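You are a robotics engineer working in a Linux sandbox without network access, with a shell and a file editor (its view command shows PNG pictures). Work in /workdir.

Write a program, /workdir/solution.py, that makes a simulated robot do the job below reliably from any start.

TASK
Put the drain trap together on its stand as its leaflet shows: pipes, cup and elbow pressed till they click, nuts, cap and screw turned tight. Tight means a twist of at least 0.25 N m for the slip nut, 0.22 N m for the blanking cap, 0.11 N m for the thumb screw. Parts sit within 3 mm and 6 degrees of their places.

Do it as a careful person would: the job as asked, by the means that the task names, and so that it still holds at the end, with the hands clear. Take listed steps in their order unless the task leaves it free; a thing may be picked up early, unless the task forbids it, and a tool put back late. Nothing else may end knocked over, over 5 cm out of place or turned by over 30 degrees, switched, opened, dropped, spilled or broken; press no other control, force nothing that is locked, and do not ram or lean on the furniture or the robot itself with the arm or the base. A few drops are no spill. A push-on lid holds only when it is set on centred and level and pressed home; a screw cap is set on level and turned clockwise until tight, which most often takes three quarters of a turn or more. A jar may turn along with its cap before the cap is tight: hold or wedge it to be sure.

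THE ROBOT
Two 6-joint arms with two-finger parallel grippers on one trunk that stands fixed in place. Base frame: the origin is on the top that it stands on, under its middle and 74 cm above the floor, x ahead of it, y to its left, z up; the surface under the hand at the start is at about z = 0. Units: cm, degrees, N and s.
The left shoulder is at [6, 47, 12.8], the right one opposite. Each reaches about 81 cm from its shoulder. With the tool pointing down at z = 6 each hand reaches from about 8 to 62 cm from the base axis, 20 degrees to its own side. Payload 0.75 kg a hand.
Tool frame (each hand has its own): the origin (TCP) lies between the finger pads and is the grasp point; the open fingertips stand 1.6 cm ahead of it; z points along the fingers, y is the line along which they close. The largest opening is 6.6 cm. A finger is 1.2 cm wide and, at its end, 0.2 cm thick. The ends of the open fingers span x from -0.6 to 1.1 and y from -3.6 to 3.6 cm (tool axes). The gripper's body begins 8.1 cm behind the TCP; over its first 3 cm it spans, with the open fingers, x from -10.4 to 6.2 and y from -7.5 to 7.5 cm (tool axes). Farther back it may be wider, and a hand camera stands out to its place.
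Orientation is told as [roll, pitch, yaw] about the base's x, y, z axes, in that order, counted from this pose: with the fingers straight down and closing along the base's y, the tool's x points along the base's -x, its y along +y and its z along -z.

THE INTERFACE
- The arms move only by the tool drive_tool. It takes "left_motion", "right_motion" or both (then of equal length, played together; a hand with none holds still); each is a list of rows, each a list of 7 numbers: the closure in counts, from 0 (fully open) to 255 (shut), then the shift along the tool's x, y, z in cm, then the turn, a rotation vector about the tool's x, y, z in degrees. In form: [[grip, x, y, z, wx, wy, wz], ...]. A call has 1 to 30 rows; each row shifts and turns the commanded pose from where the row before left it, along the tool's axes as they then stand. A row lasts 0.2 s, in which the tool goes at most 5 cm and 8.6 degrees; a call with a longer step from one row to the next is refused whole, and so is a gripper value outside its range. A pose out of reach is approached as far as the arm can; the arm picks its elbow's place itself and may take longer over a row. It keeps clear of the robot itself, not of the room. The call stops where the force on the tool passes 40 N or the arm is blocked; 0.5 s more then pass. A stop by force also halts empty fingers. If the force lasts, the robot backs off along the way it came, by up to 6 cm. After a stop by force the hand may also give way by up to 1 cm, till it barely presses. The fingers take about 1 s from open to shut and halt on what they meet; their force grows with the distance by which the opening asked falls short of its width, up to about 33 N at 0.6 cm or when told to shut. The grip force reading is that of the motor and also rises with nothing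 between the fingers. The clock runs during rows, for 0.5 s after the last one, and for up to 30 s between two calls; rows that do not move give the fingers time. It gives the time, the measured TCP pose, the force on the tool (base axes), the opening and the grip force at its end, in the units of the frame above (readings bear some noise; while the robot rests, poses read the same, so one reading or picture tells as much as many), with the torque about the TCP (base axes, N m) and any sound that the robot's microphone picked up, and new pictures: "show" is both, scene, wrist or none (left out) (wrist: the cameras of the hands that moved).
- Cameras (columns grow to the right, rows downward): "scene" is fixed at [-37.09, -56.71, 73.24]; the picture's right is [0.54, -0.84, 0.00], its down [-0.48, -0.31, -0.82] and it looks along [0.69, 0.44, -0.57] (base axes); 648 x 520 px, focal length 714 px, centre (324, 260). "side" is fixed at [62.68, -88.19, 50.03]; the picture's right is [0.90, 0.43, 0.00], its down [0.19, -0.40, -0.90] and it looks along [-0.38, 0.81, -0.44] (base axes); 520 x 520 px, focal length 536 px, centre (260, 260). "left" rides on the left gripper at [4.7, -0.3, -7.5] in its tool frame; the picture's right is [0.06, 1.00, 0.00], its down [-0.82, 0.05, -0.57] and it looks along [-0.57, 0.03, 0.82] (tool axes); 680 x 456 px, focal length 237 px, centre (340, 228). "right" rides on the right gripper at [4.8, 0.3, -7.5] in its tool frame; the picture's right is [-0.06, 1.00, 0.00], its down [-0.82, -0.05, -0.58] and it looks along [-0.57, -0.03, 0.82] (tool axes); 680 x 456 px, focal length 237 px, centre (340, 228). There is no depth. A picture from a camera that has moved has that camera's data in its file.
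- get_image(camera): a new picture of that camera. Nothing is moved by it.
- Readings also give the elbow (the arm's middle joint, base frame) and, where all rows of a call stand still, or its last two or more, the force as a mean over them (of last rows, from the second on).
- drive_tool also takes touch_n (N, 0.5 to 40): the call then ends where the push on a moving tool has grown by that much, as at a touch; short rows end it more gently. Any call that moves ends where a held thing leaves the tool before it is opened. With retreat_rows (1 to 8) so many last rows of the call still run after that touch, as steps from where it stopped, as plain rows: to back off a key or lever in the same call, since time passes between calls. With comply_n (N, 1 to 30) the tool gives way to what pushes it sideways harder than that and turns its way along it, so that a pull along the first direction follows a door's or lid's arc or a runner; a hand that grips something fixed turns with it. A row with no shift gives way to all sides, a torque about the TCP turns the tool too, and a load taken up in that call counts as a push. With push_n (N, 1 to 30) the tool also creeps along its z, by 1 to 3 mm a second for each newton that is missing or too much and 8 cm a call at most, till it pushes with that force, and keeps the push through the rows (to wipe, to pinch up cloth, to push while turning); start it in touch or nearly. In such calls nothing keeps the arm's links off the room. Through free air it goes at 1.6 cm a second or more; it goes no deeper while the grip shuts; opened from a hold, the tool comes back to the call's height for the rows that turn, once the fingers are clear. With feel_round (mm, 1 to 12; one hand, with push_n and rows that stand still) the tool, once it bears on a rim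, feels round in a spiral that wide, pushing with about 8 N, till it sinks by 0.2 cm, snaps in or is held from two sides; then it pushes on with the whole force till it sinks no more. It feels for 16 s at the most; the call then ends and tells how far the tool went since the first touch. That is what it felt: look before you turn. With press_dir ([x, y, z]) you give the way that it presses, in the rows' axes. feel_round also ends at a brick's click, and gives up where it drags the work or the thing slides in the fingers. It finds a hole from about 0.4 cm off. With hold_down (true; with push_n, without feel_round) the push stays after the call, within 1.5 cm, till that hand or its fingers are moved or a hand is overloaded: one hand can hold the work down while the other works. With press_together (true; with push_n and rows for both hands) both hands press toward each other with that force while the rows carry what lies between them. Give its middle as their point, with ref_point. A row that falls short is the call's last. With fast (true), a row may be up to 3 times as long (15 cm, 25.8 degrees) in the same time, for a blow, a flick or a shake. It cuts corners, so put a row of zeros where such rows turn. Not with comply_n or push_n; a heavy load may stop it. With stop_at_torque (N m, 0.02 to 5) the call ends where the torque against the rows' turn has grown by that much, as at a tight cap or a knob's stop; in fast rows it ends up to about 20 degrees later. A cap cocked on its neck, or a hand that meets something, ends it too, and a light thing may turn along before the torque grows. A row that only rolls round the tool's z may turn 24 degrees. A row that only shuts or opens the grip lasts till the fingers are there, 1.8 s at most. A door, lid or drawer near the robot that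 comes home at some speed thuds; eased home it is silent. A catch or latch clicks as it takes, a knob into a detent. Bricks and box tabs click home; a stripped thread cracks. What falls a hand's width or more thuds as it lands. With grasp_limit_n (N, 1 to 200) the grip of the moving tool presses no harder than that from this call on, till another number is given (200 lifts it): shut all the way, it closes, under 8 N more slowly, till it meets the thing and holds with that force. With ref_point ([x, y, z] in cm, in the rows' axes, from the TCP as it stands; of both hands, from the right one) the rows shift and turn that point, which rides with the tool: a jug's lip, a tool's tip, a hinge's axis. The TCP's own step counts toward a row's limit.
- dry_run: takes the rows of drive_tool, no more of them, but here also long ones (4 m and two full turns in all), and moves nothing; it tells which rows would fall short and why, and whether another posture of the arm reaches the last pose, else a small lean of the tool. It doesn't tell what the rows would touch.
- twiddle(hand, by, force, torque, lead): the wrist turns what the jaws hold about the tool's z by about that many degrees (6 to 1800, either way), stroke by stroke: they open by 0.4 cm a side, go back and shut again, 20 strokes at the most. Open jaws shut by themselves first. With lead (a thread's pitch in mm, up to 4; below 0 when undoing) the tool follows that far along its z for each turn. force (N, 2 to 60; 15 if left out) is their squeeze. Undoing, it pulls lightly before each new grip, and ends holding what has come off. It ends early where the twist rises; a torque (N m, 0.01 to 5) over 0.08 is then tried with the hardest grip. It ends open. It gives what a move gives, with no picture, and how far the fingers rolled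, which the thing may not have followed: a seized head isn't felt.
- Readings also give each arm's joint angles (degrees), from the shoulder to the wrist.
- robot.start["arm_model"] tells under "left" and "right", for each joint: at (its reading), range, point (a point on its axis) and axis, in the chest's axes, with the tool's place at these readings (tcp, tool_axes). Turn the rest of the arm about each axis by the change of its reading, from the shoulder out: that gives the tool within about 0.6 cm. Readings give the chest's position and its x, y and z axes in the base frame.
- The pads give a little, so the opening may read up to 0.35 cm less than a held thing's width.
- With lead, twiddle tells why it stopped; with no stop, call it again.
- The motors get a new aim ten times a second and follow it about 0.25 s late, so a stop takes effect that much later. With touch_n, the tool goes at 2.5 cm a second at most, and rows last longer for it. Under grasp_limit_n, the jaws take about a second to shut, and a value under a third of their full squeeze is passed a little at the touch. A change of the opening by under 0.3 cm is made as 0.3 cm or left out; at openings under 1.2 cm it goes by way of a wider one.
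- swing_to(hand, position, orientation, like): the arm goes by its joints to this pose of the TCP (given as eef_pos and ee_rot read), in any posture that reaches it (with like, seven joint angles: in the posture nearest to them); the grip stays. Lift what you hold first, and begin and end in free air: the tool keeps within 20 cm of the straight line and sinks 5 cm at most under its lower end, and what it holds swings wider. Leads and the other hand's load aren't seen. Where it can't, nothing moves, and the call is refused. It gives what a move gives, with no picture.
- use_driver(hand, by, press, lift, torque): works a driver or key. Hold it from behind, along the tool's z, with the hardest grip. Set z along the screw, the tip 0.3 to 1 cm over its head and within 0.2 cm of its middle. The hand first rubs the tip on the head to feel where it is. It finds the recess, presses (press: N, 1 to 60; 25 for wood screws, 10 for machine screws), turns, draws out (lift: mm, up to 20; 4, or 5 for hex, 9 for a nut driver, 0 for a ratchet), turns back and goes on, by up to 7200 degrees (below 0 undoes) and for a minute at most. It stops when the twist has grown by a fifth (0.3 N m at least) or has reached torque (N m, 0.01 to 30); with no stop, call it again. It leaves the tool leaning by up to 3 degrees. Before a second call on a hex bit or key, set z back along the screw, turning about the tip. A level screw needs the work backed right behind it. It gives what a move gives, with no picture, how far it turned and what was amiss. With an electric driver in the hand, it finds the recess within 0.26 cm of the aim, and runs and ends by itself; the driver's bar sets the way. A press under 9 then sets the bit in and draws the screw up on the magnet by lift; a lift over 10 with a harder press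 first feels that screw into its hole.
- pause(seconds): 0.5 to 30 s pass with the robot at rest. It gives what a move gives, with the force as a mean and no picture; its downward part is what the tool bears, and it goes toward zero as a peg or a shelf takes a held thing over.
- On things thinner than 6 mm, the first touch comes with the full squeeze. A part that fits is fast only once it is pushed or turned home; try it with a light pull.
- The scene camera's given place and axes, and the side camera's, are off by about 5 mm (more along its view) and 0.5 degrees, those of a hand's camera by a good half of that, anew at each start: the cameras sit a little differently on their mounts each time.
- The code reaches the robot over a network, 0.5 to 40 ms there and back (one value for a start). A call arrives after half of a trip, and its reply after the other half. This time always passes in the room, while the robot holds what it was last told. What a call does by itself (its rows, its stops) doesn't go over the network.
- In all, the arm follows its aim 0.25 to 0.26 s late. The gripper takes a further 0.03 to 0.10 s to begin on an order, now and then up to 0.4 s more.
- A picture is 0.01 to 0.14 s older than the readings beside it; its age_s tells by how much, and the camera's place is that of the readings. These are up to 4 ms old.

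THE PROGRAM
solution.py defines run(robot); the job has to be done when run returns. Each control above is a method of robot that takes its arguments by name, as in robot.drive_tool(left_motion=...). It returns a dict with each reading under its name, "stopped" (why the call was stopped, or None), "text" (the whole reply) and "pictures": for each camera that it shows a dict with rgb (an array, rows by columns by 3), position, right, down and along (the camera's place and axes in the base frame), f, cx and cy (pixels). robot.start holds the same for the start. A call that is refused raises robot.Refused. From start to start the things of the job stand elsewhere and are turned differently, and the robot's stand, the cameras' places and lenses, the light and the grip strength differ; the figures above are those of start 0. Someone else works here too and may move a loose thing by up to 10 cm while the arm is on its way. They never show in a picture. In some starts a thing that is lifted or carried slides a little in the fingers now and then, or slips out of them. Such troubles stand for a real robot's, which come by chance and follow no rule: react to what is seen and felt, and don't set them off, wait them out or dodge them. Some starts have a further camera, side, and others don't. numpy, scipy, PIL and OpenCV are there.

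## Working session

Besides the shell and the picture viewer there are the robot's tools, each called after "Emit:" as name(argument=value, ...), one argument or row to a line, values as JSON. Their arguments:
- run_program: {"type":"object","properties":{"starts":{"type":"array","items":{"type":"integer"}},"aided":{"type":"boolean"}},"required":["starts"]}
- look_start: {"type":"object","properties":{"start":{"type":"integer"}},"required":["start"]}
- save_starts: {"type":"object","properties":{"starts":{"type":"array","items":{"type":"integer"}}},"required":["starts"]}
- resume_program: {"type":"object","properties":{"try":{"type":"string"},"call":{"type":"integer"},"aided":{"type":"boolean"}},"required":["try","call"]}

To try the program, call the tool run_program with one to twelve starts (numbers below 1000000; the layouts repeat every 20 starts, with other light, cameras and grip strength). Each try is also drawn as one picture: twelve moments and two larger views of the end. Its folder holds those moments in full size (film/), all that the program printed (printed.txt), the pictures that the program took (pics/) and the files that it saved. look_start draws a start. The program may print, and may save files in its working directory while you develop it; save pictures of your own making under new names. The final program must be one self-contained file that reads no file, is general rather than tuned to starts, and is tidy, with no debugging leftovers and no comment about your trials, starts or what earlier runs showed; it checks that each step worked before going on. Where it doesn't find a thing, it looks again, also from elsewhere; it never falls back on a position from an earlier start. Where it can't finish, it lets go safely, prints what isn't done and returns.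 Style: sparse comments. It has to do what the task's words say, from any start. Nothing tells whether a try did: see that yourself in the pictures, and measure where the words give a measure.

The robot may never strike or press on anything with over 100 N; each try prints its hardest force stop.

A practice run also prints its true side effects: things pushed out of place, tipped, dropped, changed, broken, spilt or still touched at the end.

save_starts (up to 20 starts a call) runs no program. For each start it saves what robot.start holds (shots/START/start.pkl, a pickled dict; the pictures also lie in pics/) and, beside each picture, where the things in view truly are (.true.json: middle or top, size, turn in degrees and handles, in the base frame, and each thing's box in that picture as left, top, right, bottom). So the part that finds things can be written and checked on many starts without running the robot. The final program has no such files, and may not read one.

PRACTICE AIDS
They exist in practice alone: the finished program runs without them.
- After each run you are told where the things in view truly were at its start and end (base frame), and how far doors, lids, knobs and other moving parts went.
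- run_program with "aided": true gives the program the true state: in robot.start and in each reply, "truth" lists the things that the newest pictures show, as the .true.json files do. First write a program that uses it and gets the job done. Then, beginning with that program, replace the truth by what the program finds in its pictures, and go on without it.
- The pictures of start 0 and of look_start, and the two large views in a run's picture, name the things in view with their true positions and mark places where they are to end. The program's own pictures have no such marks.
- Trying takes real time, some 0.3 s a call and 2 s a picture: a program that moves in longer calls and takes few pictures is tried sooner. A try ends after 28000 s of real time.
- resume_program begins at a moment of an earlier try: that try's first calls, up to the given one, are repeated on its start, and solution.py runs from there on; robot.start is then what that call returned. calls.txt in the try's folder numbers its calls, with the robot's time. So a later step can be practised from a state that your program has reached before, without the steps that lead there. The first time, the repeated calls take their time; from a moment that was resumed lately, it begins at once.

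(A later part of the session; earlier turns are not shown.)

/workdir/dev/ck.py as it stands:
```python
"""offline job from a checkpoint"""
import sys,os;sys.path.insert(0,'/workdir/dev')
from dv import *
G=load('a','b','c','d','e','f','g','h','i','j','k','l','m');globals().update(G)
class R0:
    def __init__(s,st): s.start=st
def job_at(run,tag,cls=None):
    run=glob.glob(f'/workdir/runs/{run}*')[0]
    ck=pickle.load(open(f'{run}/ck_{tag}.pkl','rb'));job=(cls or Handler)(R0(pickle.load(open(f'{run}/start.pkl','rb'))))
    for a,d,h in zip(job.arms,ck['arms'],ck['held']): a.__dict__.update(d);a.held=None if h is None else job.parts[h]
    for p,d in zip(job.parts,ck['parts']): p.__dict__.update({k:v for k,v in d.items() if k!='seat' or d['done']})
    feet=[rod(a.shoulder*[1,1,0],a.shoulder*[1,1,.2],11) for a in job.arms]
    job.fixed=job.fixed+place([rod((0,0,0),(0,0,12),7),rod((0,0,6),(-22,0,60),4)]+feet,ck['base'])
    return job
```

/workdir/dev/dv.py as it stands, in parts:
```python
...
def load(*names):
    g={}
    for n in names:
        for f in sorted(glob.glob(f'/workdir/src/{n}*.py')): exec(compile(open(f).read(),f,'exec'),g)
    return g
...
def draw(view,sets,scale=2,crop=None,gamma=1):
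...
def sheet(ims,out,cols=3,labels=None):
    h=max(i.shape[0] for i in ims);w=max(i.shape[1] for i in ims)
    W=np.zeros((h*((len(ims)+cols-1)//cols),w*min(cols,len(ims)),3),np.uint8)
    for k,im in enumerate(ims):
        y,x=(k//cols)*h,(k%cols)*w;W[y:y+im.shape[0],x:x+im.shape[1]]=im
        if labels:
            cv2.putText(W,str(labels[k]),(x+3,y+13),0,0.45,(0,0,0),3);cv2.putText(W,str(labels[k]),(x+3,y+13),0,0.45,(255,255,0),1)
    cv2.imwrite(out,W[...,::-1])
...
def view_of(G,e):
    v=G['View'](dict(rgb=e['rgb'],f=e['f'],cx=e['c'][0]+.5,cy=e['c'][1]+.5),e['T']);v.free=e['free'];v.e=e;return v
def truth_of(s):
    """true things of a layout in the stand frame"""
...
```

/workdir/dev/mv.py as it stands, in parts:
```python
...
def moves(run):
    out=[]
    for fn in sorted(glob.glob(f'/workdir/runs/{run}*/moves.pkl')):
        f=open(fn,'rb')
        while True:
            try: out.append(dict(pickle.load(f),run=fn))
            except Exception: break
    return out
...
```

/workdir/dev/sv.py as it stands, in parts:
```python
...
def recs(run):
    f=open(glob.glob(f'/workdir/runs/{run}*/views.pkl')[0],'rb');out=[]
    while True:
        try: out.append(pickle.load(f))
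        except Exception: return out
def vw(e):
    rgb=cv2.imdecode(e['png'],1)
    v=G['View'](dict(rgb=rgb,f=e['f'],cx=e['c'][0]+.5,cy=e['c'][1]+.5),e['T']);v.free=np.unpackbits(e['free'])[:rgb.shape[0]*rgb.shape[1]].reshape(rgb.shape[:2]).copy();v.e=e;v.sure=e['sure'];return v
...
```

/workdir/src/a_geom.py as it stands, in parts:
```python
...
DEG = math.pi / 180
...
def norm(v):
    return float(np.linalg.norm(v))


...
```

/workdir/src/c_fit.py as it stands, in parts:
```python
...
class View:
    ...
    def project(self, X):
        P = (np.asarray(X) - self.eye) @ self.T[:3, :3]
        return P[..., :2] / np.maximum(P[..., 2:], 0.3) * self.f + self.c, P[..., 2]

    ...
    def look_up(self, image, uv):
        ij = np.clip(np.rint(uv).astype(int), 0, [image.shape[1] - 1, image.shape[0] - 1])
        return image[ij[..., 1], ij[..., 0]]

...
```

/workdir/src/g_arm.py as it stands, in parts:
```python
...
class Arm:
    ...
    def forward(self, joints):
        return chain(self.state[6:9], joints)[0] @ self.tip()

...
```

```bash
cd /workdir && ls runs/018_start7 runs/018_start7/film start0/pics pics v | head -80; grep -n "elbow\|cup" runs/018_start7/log.txt | head -50; python3 dev/sv.py 018 elbow 1.5 100
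```

```text
pics:

runs/018_start7:
calls.txt
ck_done3.pkl
ck_done4.pkl
ck_done5.pkl
ck_done6.pkl
ck_done7.pkl
ck_done8.pkl
ck_held3.pkl
ck_held4.pkl
ck_held5.pkl
ck_held6.pkl
ck_held7.pkl
ck_held8.pkl
ck_over3.pkl
ck_over4.pkl
ck_over5.pkl
ck_over6.pkl
ck_over7.pkl
ck_over8.pkl
ck_put3.pkl
ck_put4.pkl
ck_put5.pkl
ck_put6.pkl
ck_put7.pkl
ck_put8.pkl
film
film.png
log.txt
moves.pkl
pics
printed.txt
solution.py
start.pkl
views.pkl

runs/018_start7/film:
00_216s.png
01_246s.png
02_291s.png
03_324s.png
04_379s.png
05_422s.png
06_495s.png
07_552s.png
08_648s.png
09_721s.png
10_852s.png
11_922s.png

start0/pics:
000_left.json
000_left.png
000_right.json
000_right.png
000_scene.json
000_scene.png
000_side.json
000_side.png

v:
a.png
b.png
c.png
s.png
224:#573 watch left waste cup sure 0.00 score 0.54 n242 [-0.08  0.05 -0.01] [ 1.1 -0.4  0. ]
225:#575 watch left waste cup sure 0.00 score 0.49 n276 [-0.02  0.01  0.02] [-2.  -0.3 -0.1]
227:#579 hold left waste cup sure 0.00 score 0.39 n256 [-0.01  0.03  0.05] [ 0.8  1.2 -0.2]
228:#579 TRUE held waste cup [15.8 24.8  7.2] tilt 0 yaw -54.00 believed [15.64 24.92  7.23] seat [ 0.    1.07 18.07]
230:#581 hold left waste cup sure 0.48 score 0.47 n254 [ 0.    0.01 -0.01] [ 0.2 -0.  -0. ]
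231:#586 hold left waste cup sure 0.51 score 0.43 n254 [ 0.01 -0.   -0.02] [-0.1 -0.   0. ]
232:#589 TRUE over waste cup [ 0.1  1.3 19.7] tilt 2 yaw -128.00 believed [-0.    1.11 19.86] seat [ 0.    1.07 18.07]
239:#594 hold left waste cup sure 0.42 score 0.46 n243 [ 0.06 -0.02 -0.08] [-0.6  8.   0.3]
240:#594 TRUE down waste cup [ 0.2  1.1 18.2] tilt 4 yaw -129.00 believed [ 0.1   0.87 18.33] seat [ 0.    1.07 18.07]
241:#598 watch left waste cup sure 0.55 score 0.45 n277 [ 0.06 -0.    0.22] [-0.3 -0.4  0. ]
242:#598 TRUE put waste cup [ 0.2  1.2 18.2] tilt 0 yaw -130.00 believed [ 0.06  1.07 18.29] seat [ 0.    1.07 18.07]
245:#602 watch right outlet elbow sure 0.00 score 0.47 n171 [-0.21 -0.2   0.07] [ 0.4 -0.1 -0.1]
246:#604 watch right outlet elbow sure 0.00 score 0.40 n157 [0.92 0.21 0.06] [-0.5  0.3 -0.3]
267:<run_path>.Trouble: the fingers missed the outlet elbow
```

View /workdir/v/s.png

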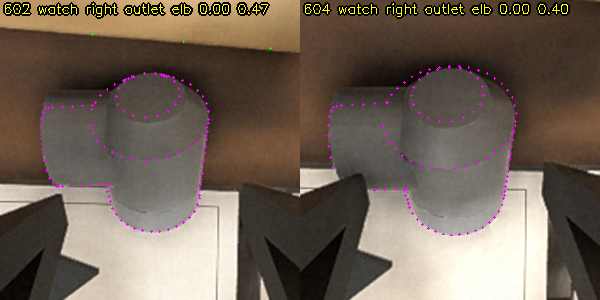

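View /workdir/start0/pics/000_scene.png

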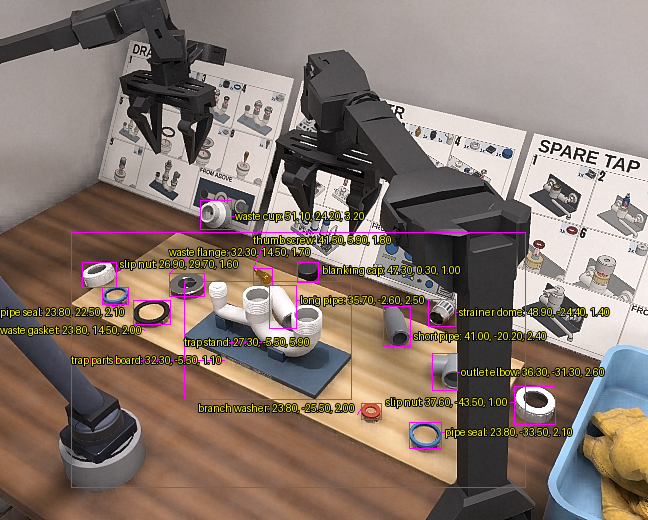

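```bash
cd /workdir && python3 - <<'E'
import sys;sys.path.insert(0,'dev')
from dv import *
for s in (0,3,7,12,11,13):
    ts,c=truth_of(s)
    for t in ts:
        if s==0 or t['name']=='outlet elbow': print(s,{k:(v.round(2).tolist() if hasattr(v,'round') else v) for k,v in t.items() if k not in('box',)})
E
sed -n 243,268p runs/018_start7/log.txt | cut -c1-260; ls runs/004_start11 runs/004_start11/pics | head -30; cat dev/p2.py
```

```text
0 {'name': 'pipe seal', 'centre': [-3.5, 28.0, 2.1], 'size': [4.0, 4.0, 0.6], 'yaw': -90.0, 'tilt': 0, 'foot_top_z': [1.8, 2.4]}
0 {'name': 'pipe seal', 'centre': [-3.5, -28.0, 2.1], 'size': [4.0, 4.0, 0.6], 'yaw': -90.0, 'tilt': 0, 'foot_top_z': [1.8, 2.4]}
0 {'name': 'branch washer', 'centre': [-3.5, -20.0, 2.0], 'size': [2.5, 2.5, 0.4], 'yaw': -90.0, 'tilt': 0, 'foot_top_z': [1.8, 2.2]}
0 {'name': 'waste gasket', 'centre': [-3.5, 20.0, 2.0], 'size': [5.6, 5.6, 0.4], 'yaw': -90.0, 'tilt': 0, 'foot_top_z': [1.8, 2.2]}
0 {'name': 'waste flange', 'centre': [5.0, 20.0, 1.7], 'size': [5.6, 5.6, 1.6], 'yaw': -90.0, 'tilt': 0, 'foot_top_z': [0.9, 2.5]}
0 {'name': 'strainer dome', 'centre': [21.6, -18.9, 1.4], 'size': [2.9, 2.9, 3.8], 'yaw': -94.0, 'tilt': 89, 'foot_top_z': [0.0, 2.9]}
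0 {'name': 'long pipe', 'centre': [8.4, 2.9, 2.5], 'size': [3.1, 3.1, 8.2], 'yaw': -34.0, 'tilt': 90, 'foot_top_z': [0.9, 4.0]}
0 {'name': 'short pipe', 'centre': [13.7, -14.7, 2.4], 'size': [3.1, 3.1, 6.2], 'yaw': 111.0, 'tilt': 90, 'foot_top_z': [0.9, 4.0]}
0 {'name': 'slip nut', 'centre': [-0.4, 35.2, 1.6], 'size': [5.0, 5.0, 2.0], 'yaw': -83.0, 'tilt': 15, 'foot_top_z': [-0.1, 3.3]}
0 {'name': 'slip nut', 'centre': [10.3, -38.0, 1.0], 'size': [5.0, 5.0, 2.0], 'yaw': 170.0, 'tilt': 0, 'foot_top_z': [0.0, 2.0]}
0 {'name': 'outlet elbow', 'centre': [9.0, -25.8, 2.6], 'size': [5.0, 3.5, 4.6], 'yaw': 111.0, 'tilt': 90, 'foot_top_z': [0.5, 4.6]}
0 {'name': 'blanking cap', 'centre': [20.0, 5.8, 1.0], 'size': [3.6, 3.6, 1.9], 'yaw': 134.0, 'tilt': 0, 'foot_top_z': [0.0, 1.9]}
0 {'name': 'waste cup', 'centre': [23.8, 29.7, 3.2], 'size': [5.2, 5.2, 4.2], 'yaw': -47.0, 'tilt': 123, 'foot_top_z': [-0.9, 7.3]}
0 {'name': 'thumb screw', 'centre': [14.2, 11.4, 1.8], 'size': [1.8, 1.8, 4.1], 'yaw': 85.0, 'tilt': 90, 'foot_top_z': [0.9, 2.7]}
0 {'name': 'trap stand', 'centre': [0.0, 0.0, 5.9], 'size': [24.0, 10.0, 10.0], 'yaw': -90.0, 'tilt': 0, 'foot_top_z': [0.9, 10.9]}
0 {'name': 'trap parts board', 'centre': [5.0, 0.0, 1.1], 'size': [68.0, 26.0, 2.2], 'yaw': -90.0, 'tilt': 0, 'foot_top_z': [0.0, 2.2]}
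3 {'name': 'outlet elbow', 'centre': [14.0, -31.9, 2.6], 'size': [5.0, 3.5, 4.6], 'yaw': 86.0, 'tilt': 90, 'foot_top_z': [0.5, 4.6]}
7 {'name': 'outlet elbow', 'centre': [21.5, -28.8, 1.7], 'size': [5.0, 3.5, 4.6], 'yaw': -81.0, 'tilt': 90, 'foot_top_z': [-0.4, 3.7]}
12 {'name': 'outlet elbow', 'centre': [-0.3, -37.4, 1.7], 'size': [5.0, 3.5, 4.6], 'yaw': 160.0, 'tilt': 90, 'foot_top_z': [-0.4, 3.7]}
11 {'name': 'outlet elbow', 'centre': [11.1, -31.2, 2.6], 'size': [5.0, 3.5, 4.6], 'yaw': 41.0, 'tilt': 90, 'foot_top_z': [0.5, 4.6]}
13 {'name': 'outlet elbow', 'centre': [14.8, -30.7, 2.6], 'size': [5.0, 3.5, 4.6], 'yaw': 8.0, 'tilt': 90, 'foot_top_z': [0.5, 4.6]}
== checkpoint put8 at call 598, t 905, cpu 9
== checkpoint done8 at call 598, t 905, cpu 9
#602 watch right outlet elbow sure 0.00 score 0.47 n171 [-0.21 -0.2   0.07] [ 0.4 -0.1 -0.1]
#604 watch right outlet elbow sure 0.00 score 0.40 n157 [0.92 0.21 0.06] [-0.5  0.3 -0.3]
   #609 t922 drive_tool : stopped in row 1 (right hand): the force on the tool passed its limit at 47 N (the readings are from after the stop)
#609 grab 2.45 2.65 3.56 F 0.0 1.6
Traceback (most recent call last):
  File "solution.py", line 1486, in run
    try: f(robot)
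         ~^^^^^^^
  File "solution.py", line 1497, in run
    if not(RESUME and RESUME[1]=='put%d'%k): job.put(part)
                                             ~~~~~~~^^^^^^
  File "solution.py", line 1307, in put
    arm, seat = self.fetch(part)
                ~~~~~~~~~~^^^^^^
  File "solution.py", line 1265, in fetch
    arm = next((arm for arm in self.arms if arm.held is part), None) or self.pick(grips)
                                                                        ~~~~~~~~~^^^^^^^
  File "solution.py", line 1238, in pick
    self.grab(arm, part, G, width, opening)
    ~~~~~~~~~^^^^^^^^^^^^^^^^^^^^^^^^^^^^^^
  File "solution.py", line 1217, in grab
    raise Trouble("the fingers missed the " + part.name)
<run_path>.Trouble: the fingers missed the outlet elbow
runs/004_start11:
calls.txt
film
film.png
log.pkl
pics
printed.txt
solution.py

runs/004_start11/pics:
000_left.json
000_left.png
000_right.json
000_right.png
000_scene.json
000_scene.png
000_side.json
000_side.png
003_left.json
003_left.png
005_left.json
005_left.png
008_left.json
008_left.png
010_left.json
010_left.png
013_left.json
013_left.png
015_left.json
015_left.png
from dv import *
import os
G=load('a','b','c','d','e','f','g');globals().update(G)
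V={s:[view_of(G,e) for e in es] for s,es in pickle.load(open('dev/views.pkl','rb')).items()}
O=lambda P:type('P',(),P)
def pipe(P):
    g=O(P);return [Lathe([(g.ri,0),(g.ro-g.c,0,.5),(g.ro,g.c,.5),(g.ro,g.L-g.n),(g.rn,g.L-g.n,.5),(g.rn,g.L-g.c2,.5),(g.rn-g.c2,g.L,.5),(g.ri,g.L)])]
def nut(P):
    g=O(P);return [Lathe([(g.rb,0),(g.ro,0),(g.ro,g.h-g.c,.5),(g.ro-g.c,g.h,.5),(g.ri,g.h),(g.ri,g.h-g.t,.5),(g.rb,g.h-g.t,0)])]
def cap(P):
    g=O(P);return [Lathe([(0,1.3),(1.4,1.3,0),(1.4,0),(g.ro,0),(g.ro,g.h-g.c,.5),(g.ro-g.c,g.h,.5),(0,g.h)])]
def cup(P):
    g=O(P);return [Lathe([(g.rh,1.2,0),(1.36,1.2,0),(1.36,0),(g.rl,0),(g.rl,g.z1,.3),(g.ro,g.z1),(g.ro,g.z2),(g.rp,g.z2,.5),(g.rp,g.h,.5),(g.ri,g.h),(g.ri,g.zf,.5),(g.rh,g.zf)])]
def flange(P):
    g=O(P);return [Lathe([(g.rh,0,.5),(g.rl,0),(g.rl,g.z1,.3),(g.ro,g.z1,.5),(g.ro,g.h-g.c,.5),(g.ro-g.c,g.h,.5),(g.ri,g.h),(g.ri,g.zf,.5),(g.rh,g.zf)])]
def dome(P):
    g=O(P);return [Lathe([(0,3.3),(1.1,3.3,0),(1.1,0),(g.ro,0),(g.ro,g.h-g.c,.5),(g.ro-g.c,g.h,.7),(0,g.h)])]
def screw(P):
    g=O(P);return [Lathe([(0,0),(g.rt,0),(g.rt,g.z1,.3),(g.rs,g.z1),(g.rs,g.z2,.3),(g.ro,g.z2),(g.ro,g.h-g.c,.5),(g.ro-g.c,g.h,.5),(0,g.h)])]
def elbow(P):
    g=O(P);return [Lathe([(0,1.2),(g.ri,1.2,0),(g.ri,0),(g.ro,0),(g.ro,g.z1,.5),(g.rt,g.h,.5),(0,g.h)]),Lathe([(0,1),(g.r2,1,0),(g.r2,g.L),(g.i2,g.L),(g.i2,1.9,0),(0,1.9)],pose((0,0,g.zo),align(EZ,EX)))]
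M={'long pipe':(pipe,dict(ri=1.05,ro=1.55,c=.1,c2=.08,L=8.2,n=1.1,rn=1.3)),'short pipe':(pipe,dict(ri=1.05,ro=1.55,c=.1,c2=.08,L=6.2,n=1.1,rn=1.3)),
'slip nut':(nut,dict(rb=2.2,ro=2.48,h=2.,c=.1,ri=1.66,t=.35)),'blanking cap':(cap,dict(ro=1.8,h=1.9,c=.1)),
'waste cup':(cup,dict(rh=.33,rl=1.7,z1=2.0,ro=2.6,z2=4.0,rp=1.85,h=4.25,ri=1.68,zf=2.8)),'waste flange':(flange,dict(rh=.35,rl=1.6,z1=1.25,ro=2.8,h=1.6,c=.1,ri=1.48,zf=.3)),
'strainer dome':(dome,dict(ro=1.42,h=3.8,c=.18)),'thumb screw':(screw,dict(rt=.3,z1=1.,rs=.58,z2=2.6,ro=.9,h=4.1,c=.08)),
'outlet elbow':(elbow,dict(ri=1.38,ro=1.75,z1=3.9,rt=.9,h=4.6,r2=1.25,i2=.98,L=3.25,zo=2.7))}
BL=place([BOARD,PLATE]+MOUTHS+PIPEWORK,np.eye(4));ims=[];res={}
for name,(make,P) in M.items():
    if len(sys.argv)>1 and not any(a in name for a in sys.argv[1:]): continue
    inst=[]
    for s,vs in V.items():
        for t in truth_of(s)[0]:
            if t['name']!=name: continue
            c=t['centre'];use=[]
            for v in sorted(vs,key=lambda v:norm(v.eye-c)):
                uv,d=v.project(c)
                if d>3 and norm(v.eye-c)<28 and 25<uv[0]<655 and 20<uv[1]<436 and v.look_up(v.free,uv) and len(use)<6 and all(norm(v.eye-u.eye)>2 for u in use): use.append(v)
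            if len(use)<2: continue
            mid=np.array([.75*(name[0]=='o'),0,t['size'][2]/2]);sh=make(P);H=[]
            for az in (np.arange(0,360,20) if t['tilt']>3 else [0]):
                for ro in ((90,-90) if name[0]=='o' else (0,)):
                    T=pose(c,turns(2,az*DEG)@turns(1,t['tilt']*DEG)@turns(2,ro*DEG))
                    H.append(search(use[:3],lambda v,T:v.edges(place(sh,T@pose(-mid)),BL),T,spread((.5,.5,.2),(5,5,8)),200,1))
            f=max(H,key=lambda f:f.score);inst.append([use,f.T@pose(-mid),c,mid])
            for v in use: v._maps=None
    for it in range(3):
        for i in inst:
            f=refine(i[0],edges_for(make(P),BL),i[1],spread(.2,3),reach=3);i[1]=f.T;i[4:]=[f.score]
        sc=0 if os.environ.get('NOTUNE') else tune(make,P,[(v,i[1],BL) for i in inst if i[4]>.3 for v in i[0]],list(P),(.08,.03) if it<2 else (.015,))
    print(name,'%.2f'%sc,P,[(round(i[4],2),(apply(i[1],i[3])-i[2]).round(1).tolist()) for i in inst])
    C=sorted([(norm(v.eye-i[2]),k,v,i) for k,i in enumerate(inst) for v in i[0]],key=lambda c:c[0])
    for _,k,v,i in C[:2]:
        uv,d=v.project(apply(i[1],i[3]));r=int((make(P)[0].radius+.5)*v.f/d)
        ims.append(cv2.resize(draw(v,[v.edges(place(make(P),i[1]),BL)[0]],210/r,(uv[0]-r,uv[1]-r,uv[0]+r,uv[1]+r),.8),(420,420))[::-1,::-1])
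    for vs in V.values():
        for v in vs: v.lighten()
sheet(ims,'v/a.png',4)
```

```bash
cd /workdir && cat > dev/el.py <<'E'
from sv import *
globals().update(G)
V={s:[view_of(G,e) for e in es] for s,es in pickle.load(open('dev/views.pkl','rb')).items()}
for r,s in (('012_start0',0),('012_start12',12),('012_start7',7),('018',7)): V[s]=V.get(s,[])+[vw(e) for e in recs(r)]
name=sys.argv[1];n=int(sys.argv[2]);C=[]
for s,vs in V.items():
    for t in truth_of(s)[0]:
        if t['name']!=name: continue
        c=t['centre'];use=[]
        for v in sorted(vs,key=lambda v:norm(v.eye-c)):
            uv,d=v.project(c)
            if d>3 and 25<uv[0]<655 and 20<uv[1]<436 and v.look_up(v.free,uv) and len(use)<n and all(norm(v.eye-u.eye)>2 for u in use): use.append(v)
        C+=[(norm(v.eye-c),s,v,c) for v in use]
ims=[];lab=[]
for dist,s,v,c in sorted(C,key=lambda e:e[0])[:15]:
    uv,d=v.project(c);r=int(float(sys.argv[3])*v.f/d)
    ims.append(cv2.resize(draw(v,[],150/r,(uv[0]-r,uv[1]-r,uv[0]+r,uv[1]+r),.7),(300,300)));lab.append('%d %.0f'%(s,dist))
sheet(ims,'v/a.png',5,lab)
E
python3 dev/el.py 'outlet elbow' 3 4.2
```

```text
(no output)
```

View /workdir/v/a.png

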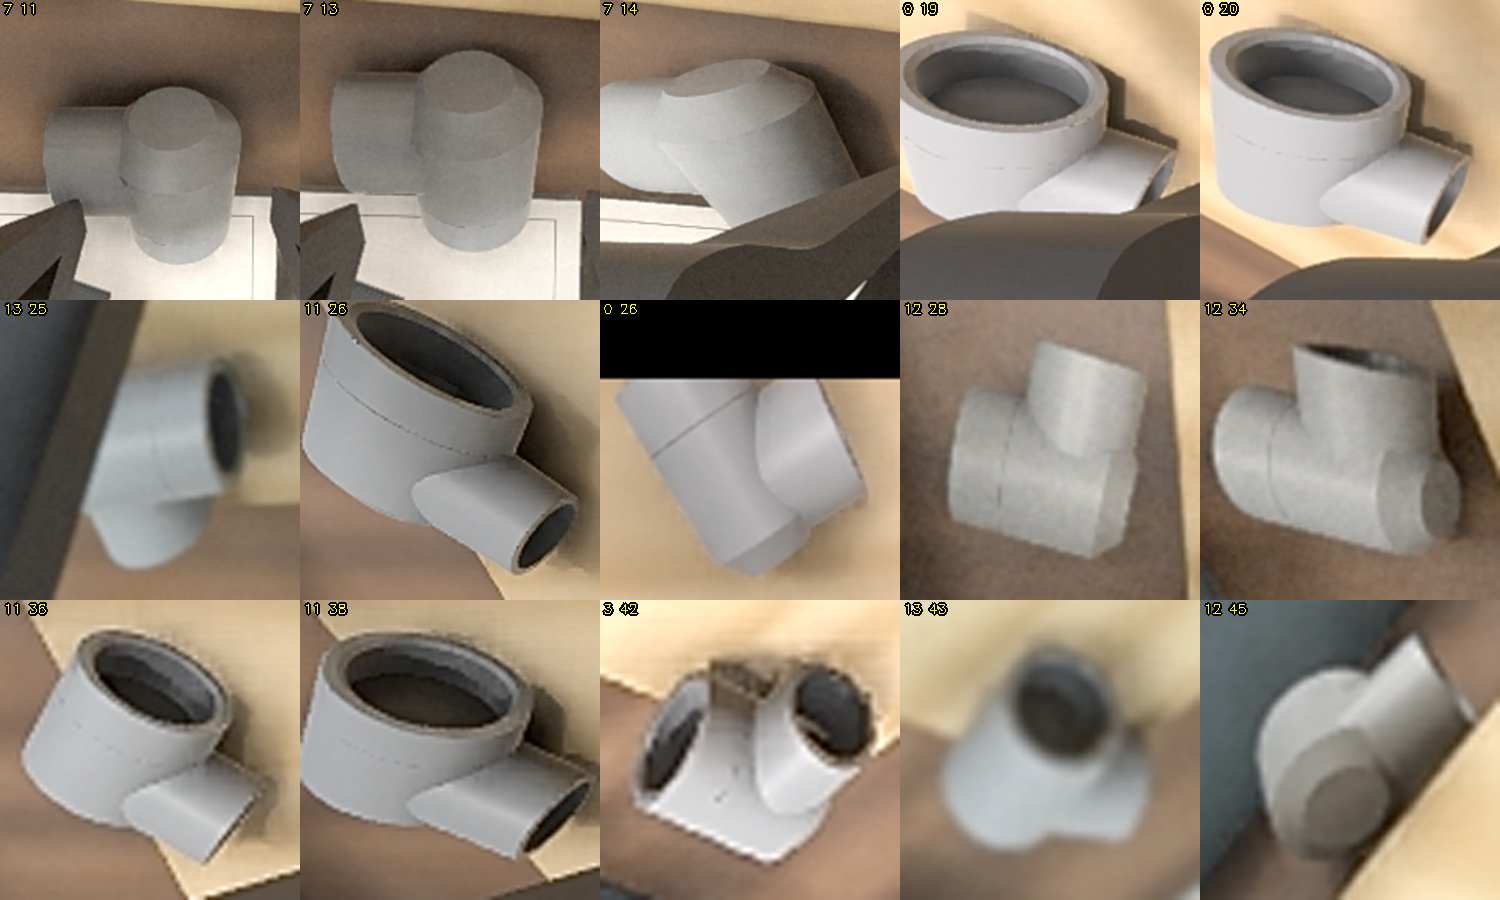

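```bash
cd /workdir && python3 - <<'E'
s=open('dev/p2.py').read()
s=s.replace("O=lambda P","from sv import recs,vw\nfor r,s in (('012_start0',0),('012_start12',12),('012_start7',7),('018',7)): V[s]=V.get(s,[])+[vw(e) for e in recs(r) if e['words'][0]=='survey' or 'elbow' in e['words'][-1]][:13]\nO=lambda P")
s=s.replace("r2=1.25,i2=.98,L=3.25,zo=2.7","r2=1.45,i2=1.15,L=3.25,zo=2.9")
open('dev/p3.py','w').write(s)
E
time python3 dev/p3.py elbow
```

```text
Traceback (most recent call last):
  File "/workdir/dev/p3.py", line 51, in <module>
    sc=0 if os.environ.get('NOTUNE') else tune(make,P,[(v,i[1],BL) for i in inst if i[4]>.3 for v in i[0]],list(P),(.08,.03) if it<2 else (.015,))
                                          ~~~~^^^^^^^^^^^^^^^^^^^^^^^^^^^^^^^^^^^^^^^^^^^^^^^^^^^^^^^^^^^^^^^^^^^^^^^^^^^^^^^^^^^^^^^^^^^^^^^^^^^^
  File "/workdir/dev/dv.py", line 81, in tune
    a,b=total_score(make,P,items);return a/b+.3
                                         ~^~
ZeroDivisionError: division by zero

real	0m1.242s
user	0m1.853s
sys	0m0.201s
```

View /workdir/v/a.png

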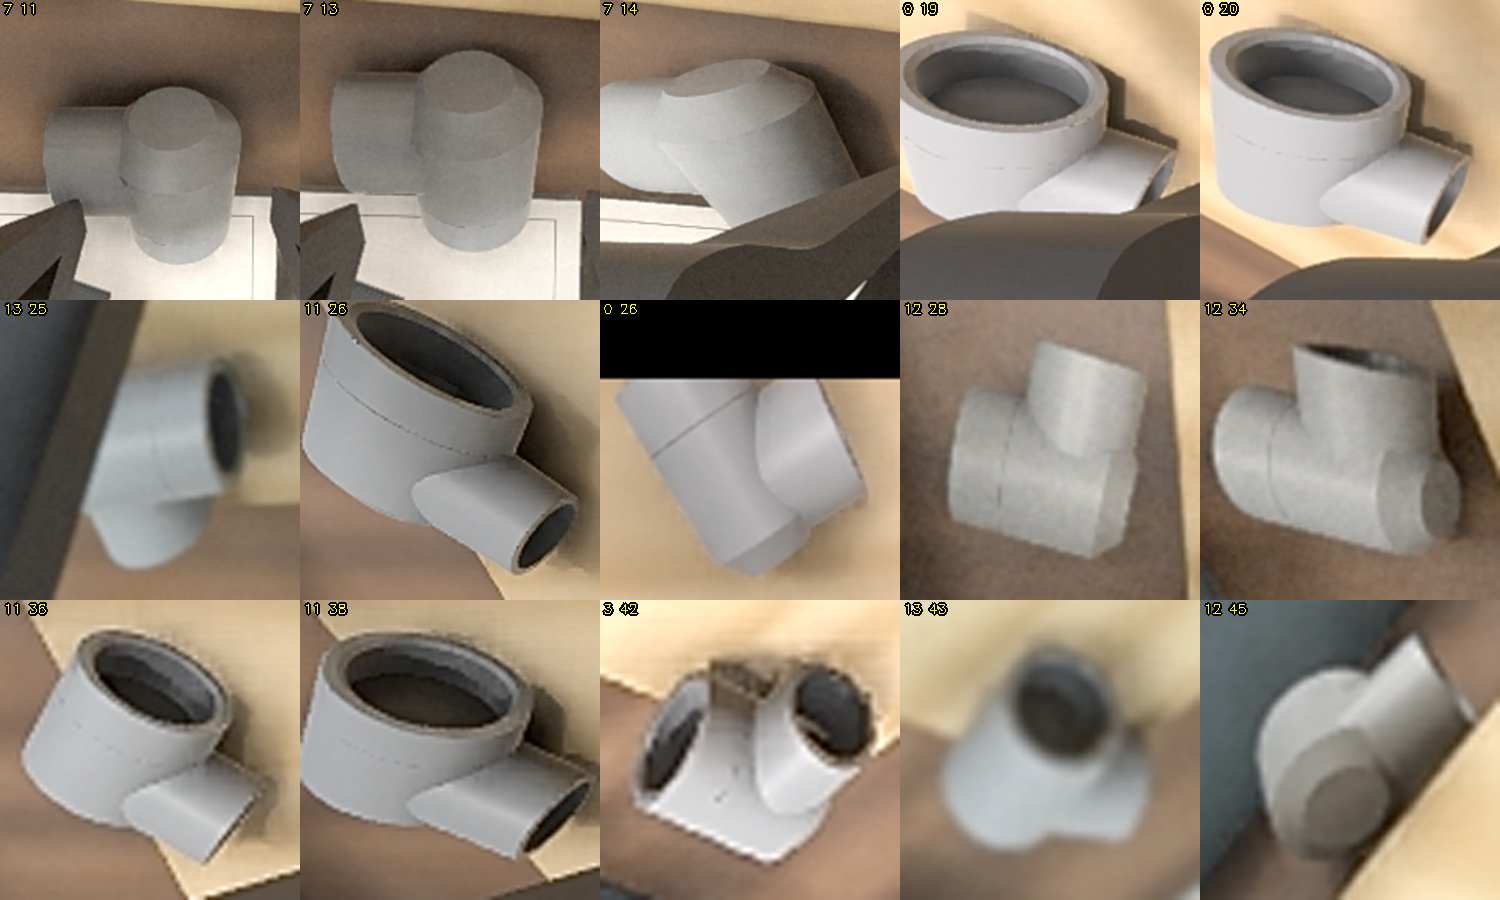

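```bash
cd /workdir && sed -i 's/^    for it in range(3):/    print(len(inst),[len(i[0]) for i in inst])\n    for it in range(3):/' dev/p3.py && NOTUNE=1 python3 dev/p3.py elbow 2>&1 | tail -8; python3 - <<'E'
import pickle
d=pickle.load(open('/workdir/dev/views.pkl','rb'));print({k:len(v) for k,v in d.items()})
E
```

```text
1 [2]
outlet elbow 0.00 {'ri': 1.38, 'ro': 1.75, 'z1': 3.9, 'rt': 0.9, 'h': 4.6, 'r2': 1.45, 'i2': 1.15, 'L': 3.25, 'zo': 2.9} [(0.28, [-0.2, -0.2, 0.2])]
{3: 24, 7: 44, 11: 24, 13: 24}
```

```bash
cd /workdir && sed -i 's/norm(v.eye-c)<28/norm(v.eye-c)<44/; s/if i\[4\]>.3/if i[4]>.2/; s/norm(v.eye-u.eye)>2/norm(v.eye-u.eye)>1.5/' dev/p3.py && sed -i 's/for _,k,v,i in C\[:2\]/for _,k,v,i in C[:8]/' dev/p3.py && time python3 dev/p3.py elbow 2>&1 | tail -8
```

```text
5 [6, 5, 2, 4, 2]
outlet elbow 0.47 {'ri': 1.41, 'ro': 1.75, 'z1': 3.885, 'rt': 1.06, 'h': 4.6, 'r2': 1.48, 'i2': 1.265, 'L': 3.205, 'zo': 2.9} [(0.37, [0.1, -0.1, -0.0]), (0.6, [0.1, -0.2, -0.1]), (0.49, [0.1, -0.1, 0.0]), (0.53, [0.1, -0.0, -0.0]), (0.61, [-0.1, -0.0, 0.0])]
real	0m6.774s
user	0m9.224s
sys	0m0.206s
```

View /workdir/v/a.png

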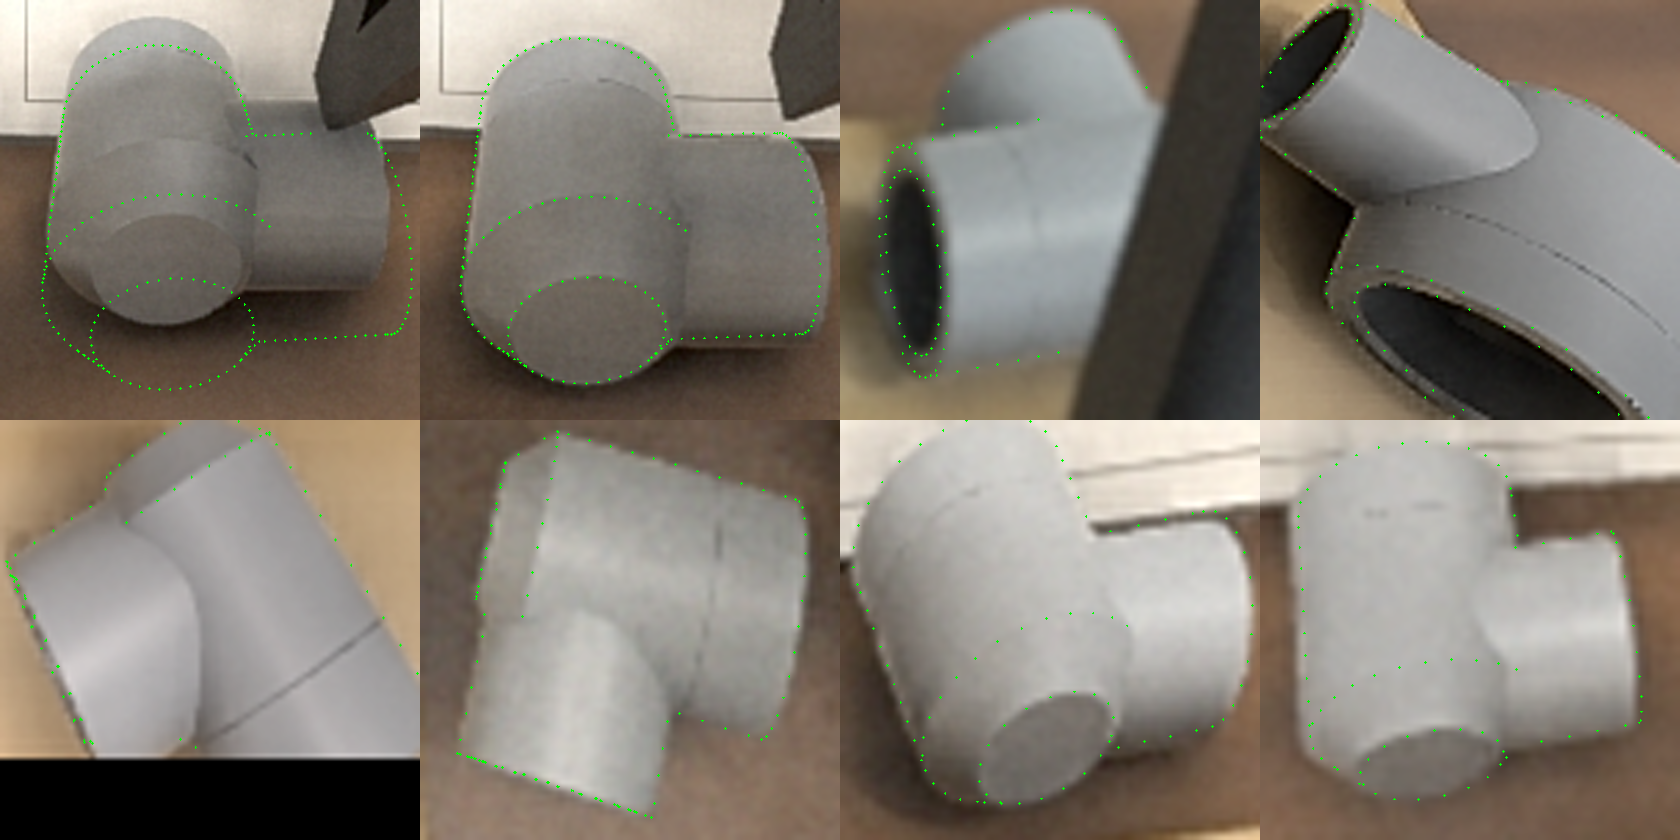

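```bash
cd /workdir && python3 - <<'E'
import sys;sys.path.insert(0,'dev')
from ck import *
f=open('runs/018_start7/moves.pkl','rb');M=[]
while True:
    try:M.append(pickle.load(f))
    except Exception:break
job=job_at('018','done8');a=job.arms[1]
for e in M[-8:]:
    T=a.forward(e['q1']+a.state[:6]);P=a.forward(e['path'][-1]+a.state[:6])
    print(e['n'],e['arm'],T[:3,3].round(2),P[:3,3].round(2),'z',T[:3,2].round(2),'x',T[:3,0].round(2),e['force'],(e['q1']/DEG).round(0),e['stopped'])
print(job.parts[9].T.round(2))
E
python3 dev/sv.py 018 602,604 1.0 0 no
```

```text
596 left [ -0.09 -92.06  23.64] [ -0.04 -92.02  24.17] z [ 0.23 -0.28 -0.93] x [-0.17  0.93 -0.32] [-0.1  1.9 -4.7] [-62.  32.  46.   0.  84.  16.] None
599 left [ -1.35 -49.    26.02] [ -1.33 -49.09  26.29] z [ 0.05  0.13 -0.99] x [-0.86  0.51  0.03] [ 6.6 -2.7  3.3] [-21. -17. 103.   4.  97.  11.] None
600 right [ 19.94 -28.49   6.32] [ 20.12 -28.45   7.28] z [ 0.46  0.09 -0.89] x [-0.88 -0.13 -0.46] [0.8 1.4 2.9] [ 18.  17. 106.  -9.  32.  12.] None
602 right [ 21.32 -28.18   4.96] [ 21.27 -28.26   4.65] z [ 0.48  0.1  -0.87] x [-0.87 -0.12 -0.49] [-9.5 -2.9 10. ] [ 18.  20. 105.  -9.  29.  13.] None
604 right [ 24.07 -27.69   4.95] [ 23.32 -27.81   2.6 ] z [ 0.51  0.1  -0.85] x [-0.84 -0.13 -0.52] [-13.2  -4.9  22. ] [ 18.  23.  99. -10.  28.  12.] None
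605 right [ 24.05 -27.67   4.92] [ 23.32 -27.81   2.6 ] z [ 0.51  0.1  -0.85] x [-0.84 -0.13 -0.52] [-6.8 -3.  25.3] [ 18.  23.  99. -10.  28.  13.] None
606 right [ 24.05 -27.66   4.93] [ 23.32 -27.81   2.6 ] z [ 0.51  0.1  -0.85] x [-0.84 -0.13 -0.52] [-5.8 -3.3 30.7] [ 18.  23.  99. -10.  28.  12.] None
607 right [ 24.06 -27.67   4.93] [ 23.32 -27.81   2.6 ] z [ 0.51  0.1  -0.85] x [-0.84 -0.13 -0.52] [-2.  -1.4 34.8] [ 18.  23.  99. -10.  28.  13.] None
[[  0.16   0.03  -0.99  21.37]
 [ -0.99  -0.02  -0.16 -28.11]
 [ -0.03   1.     0.02   1.89]
 [  0.     0.     0.     1.  ]]
```

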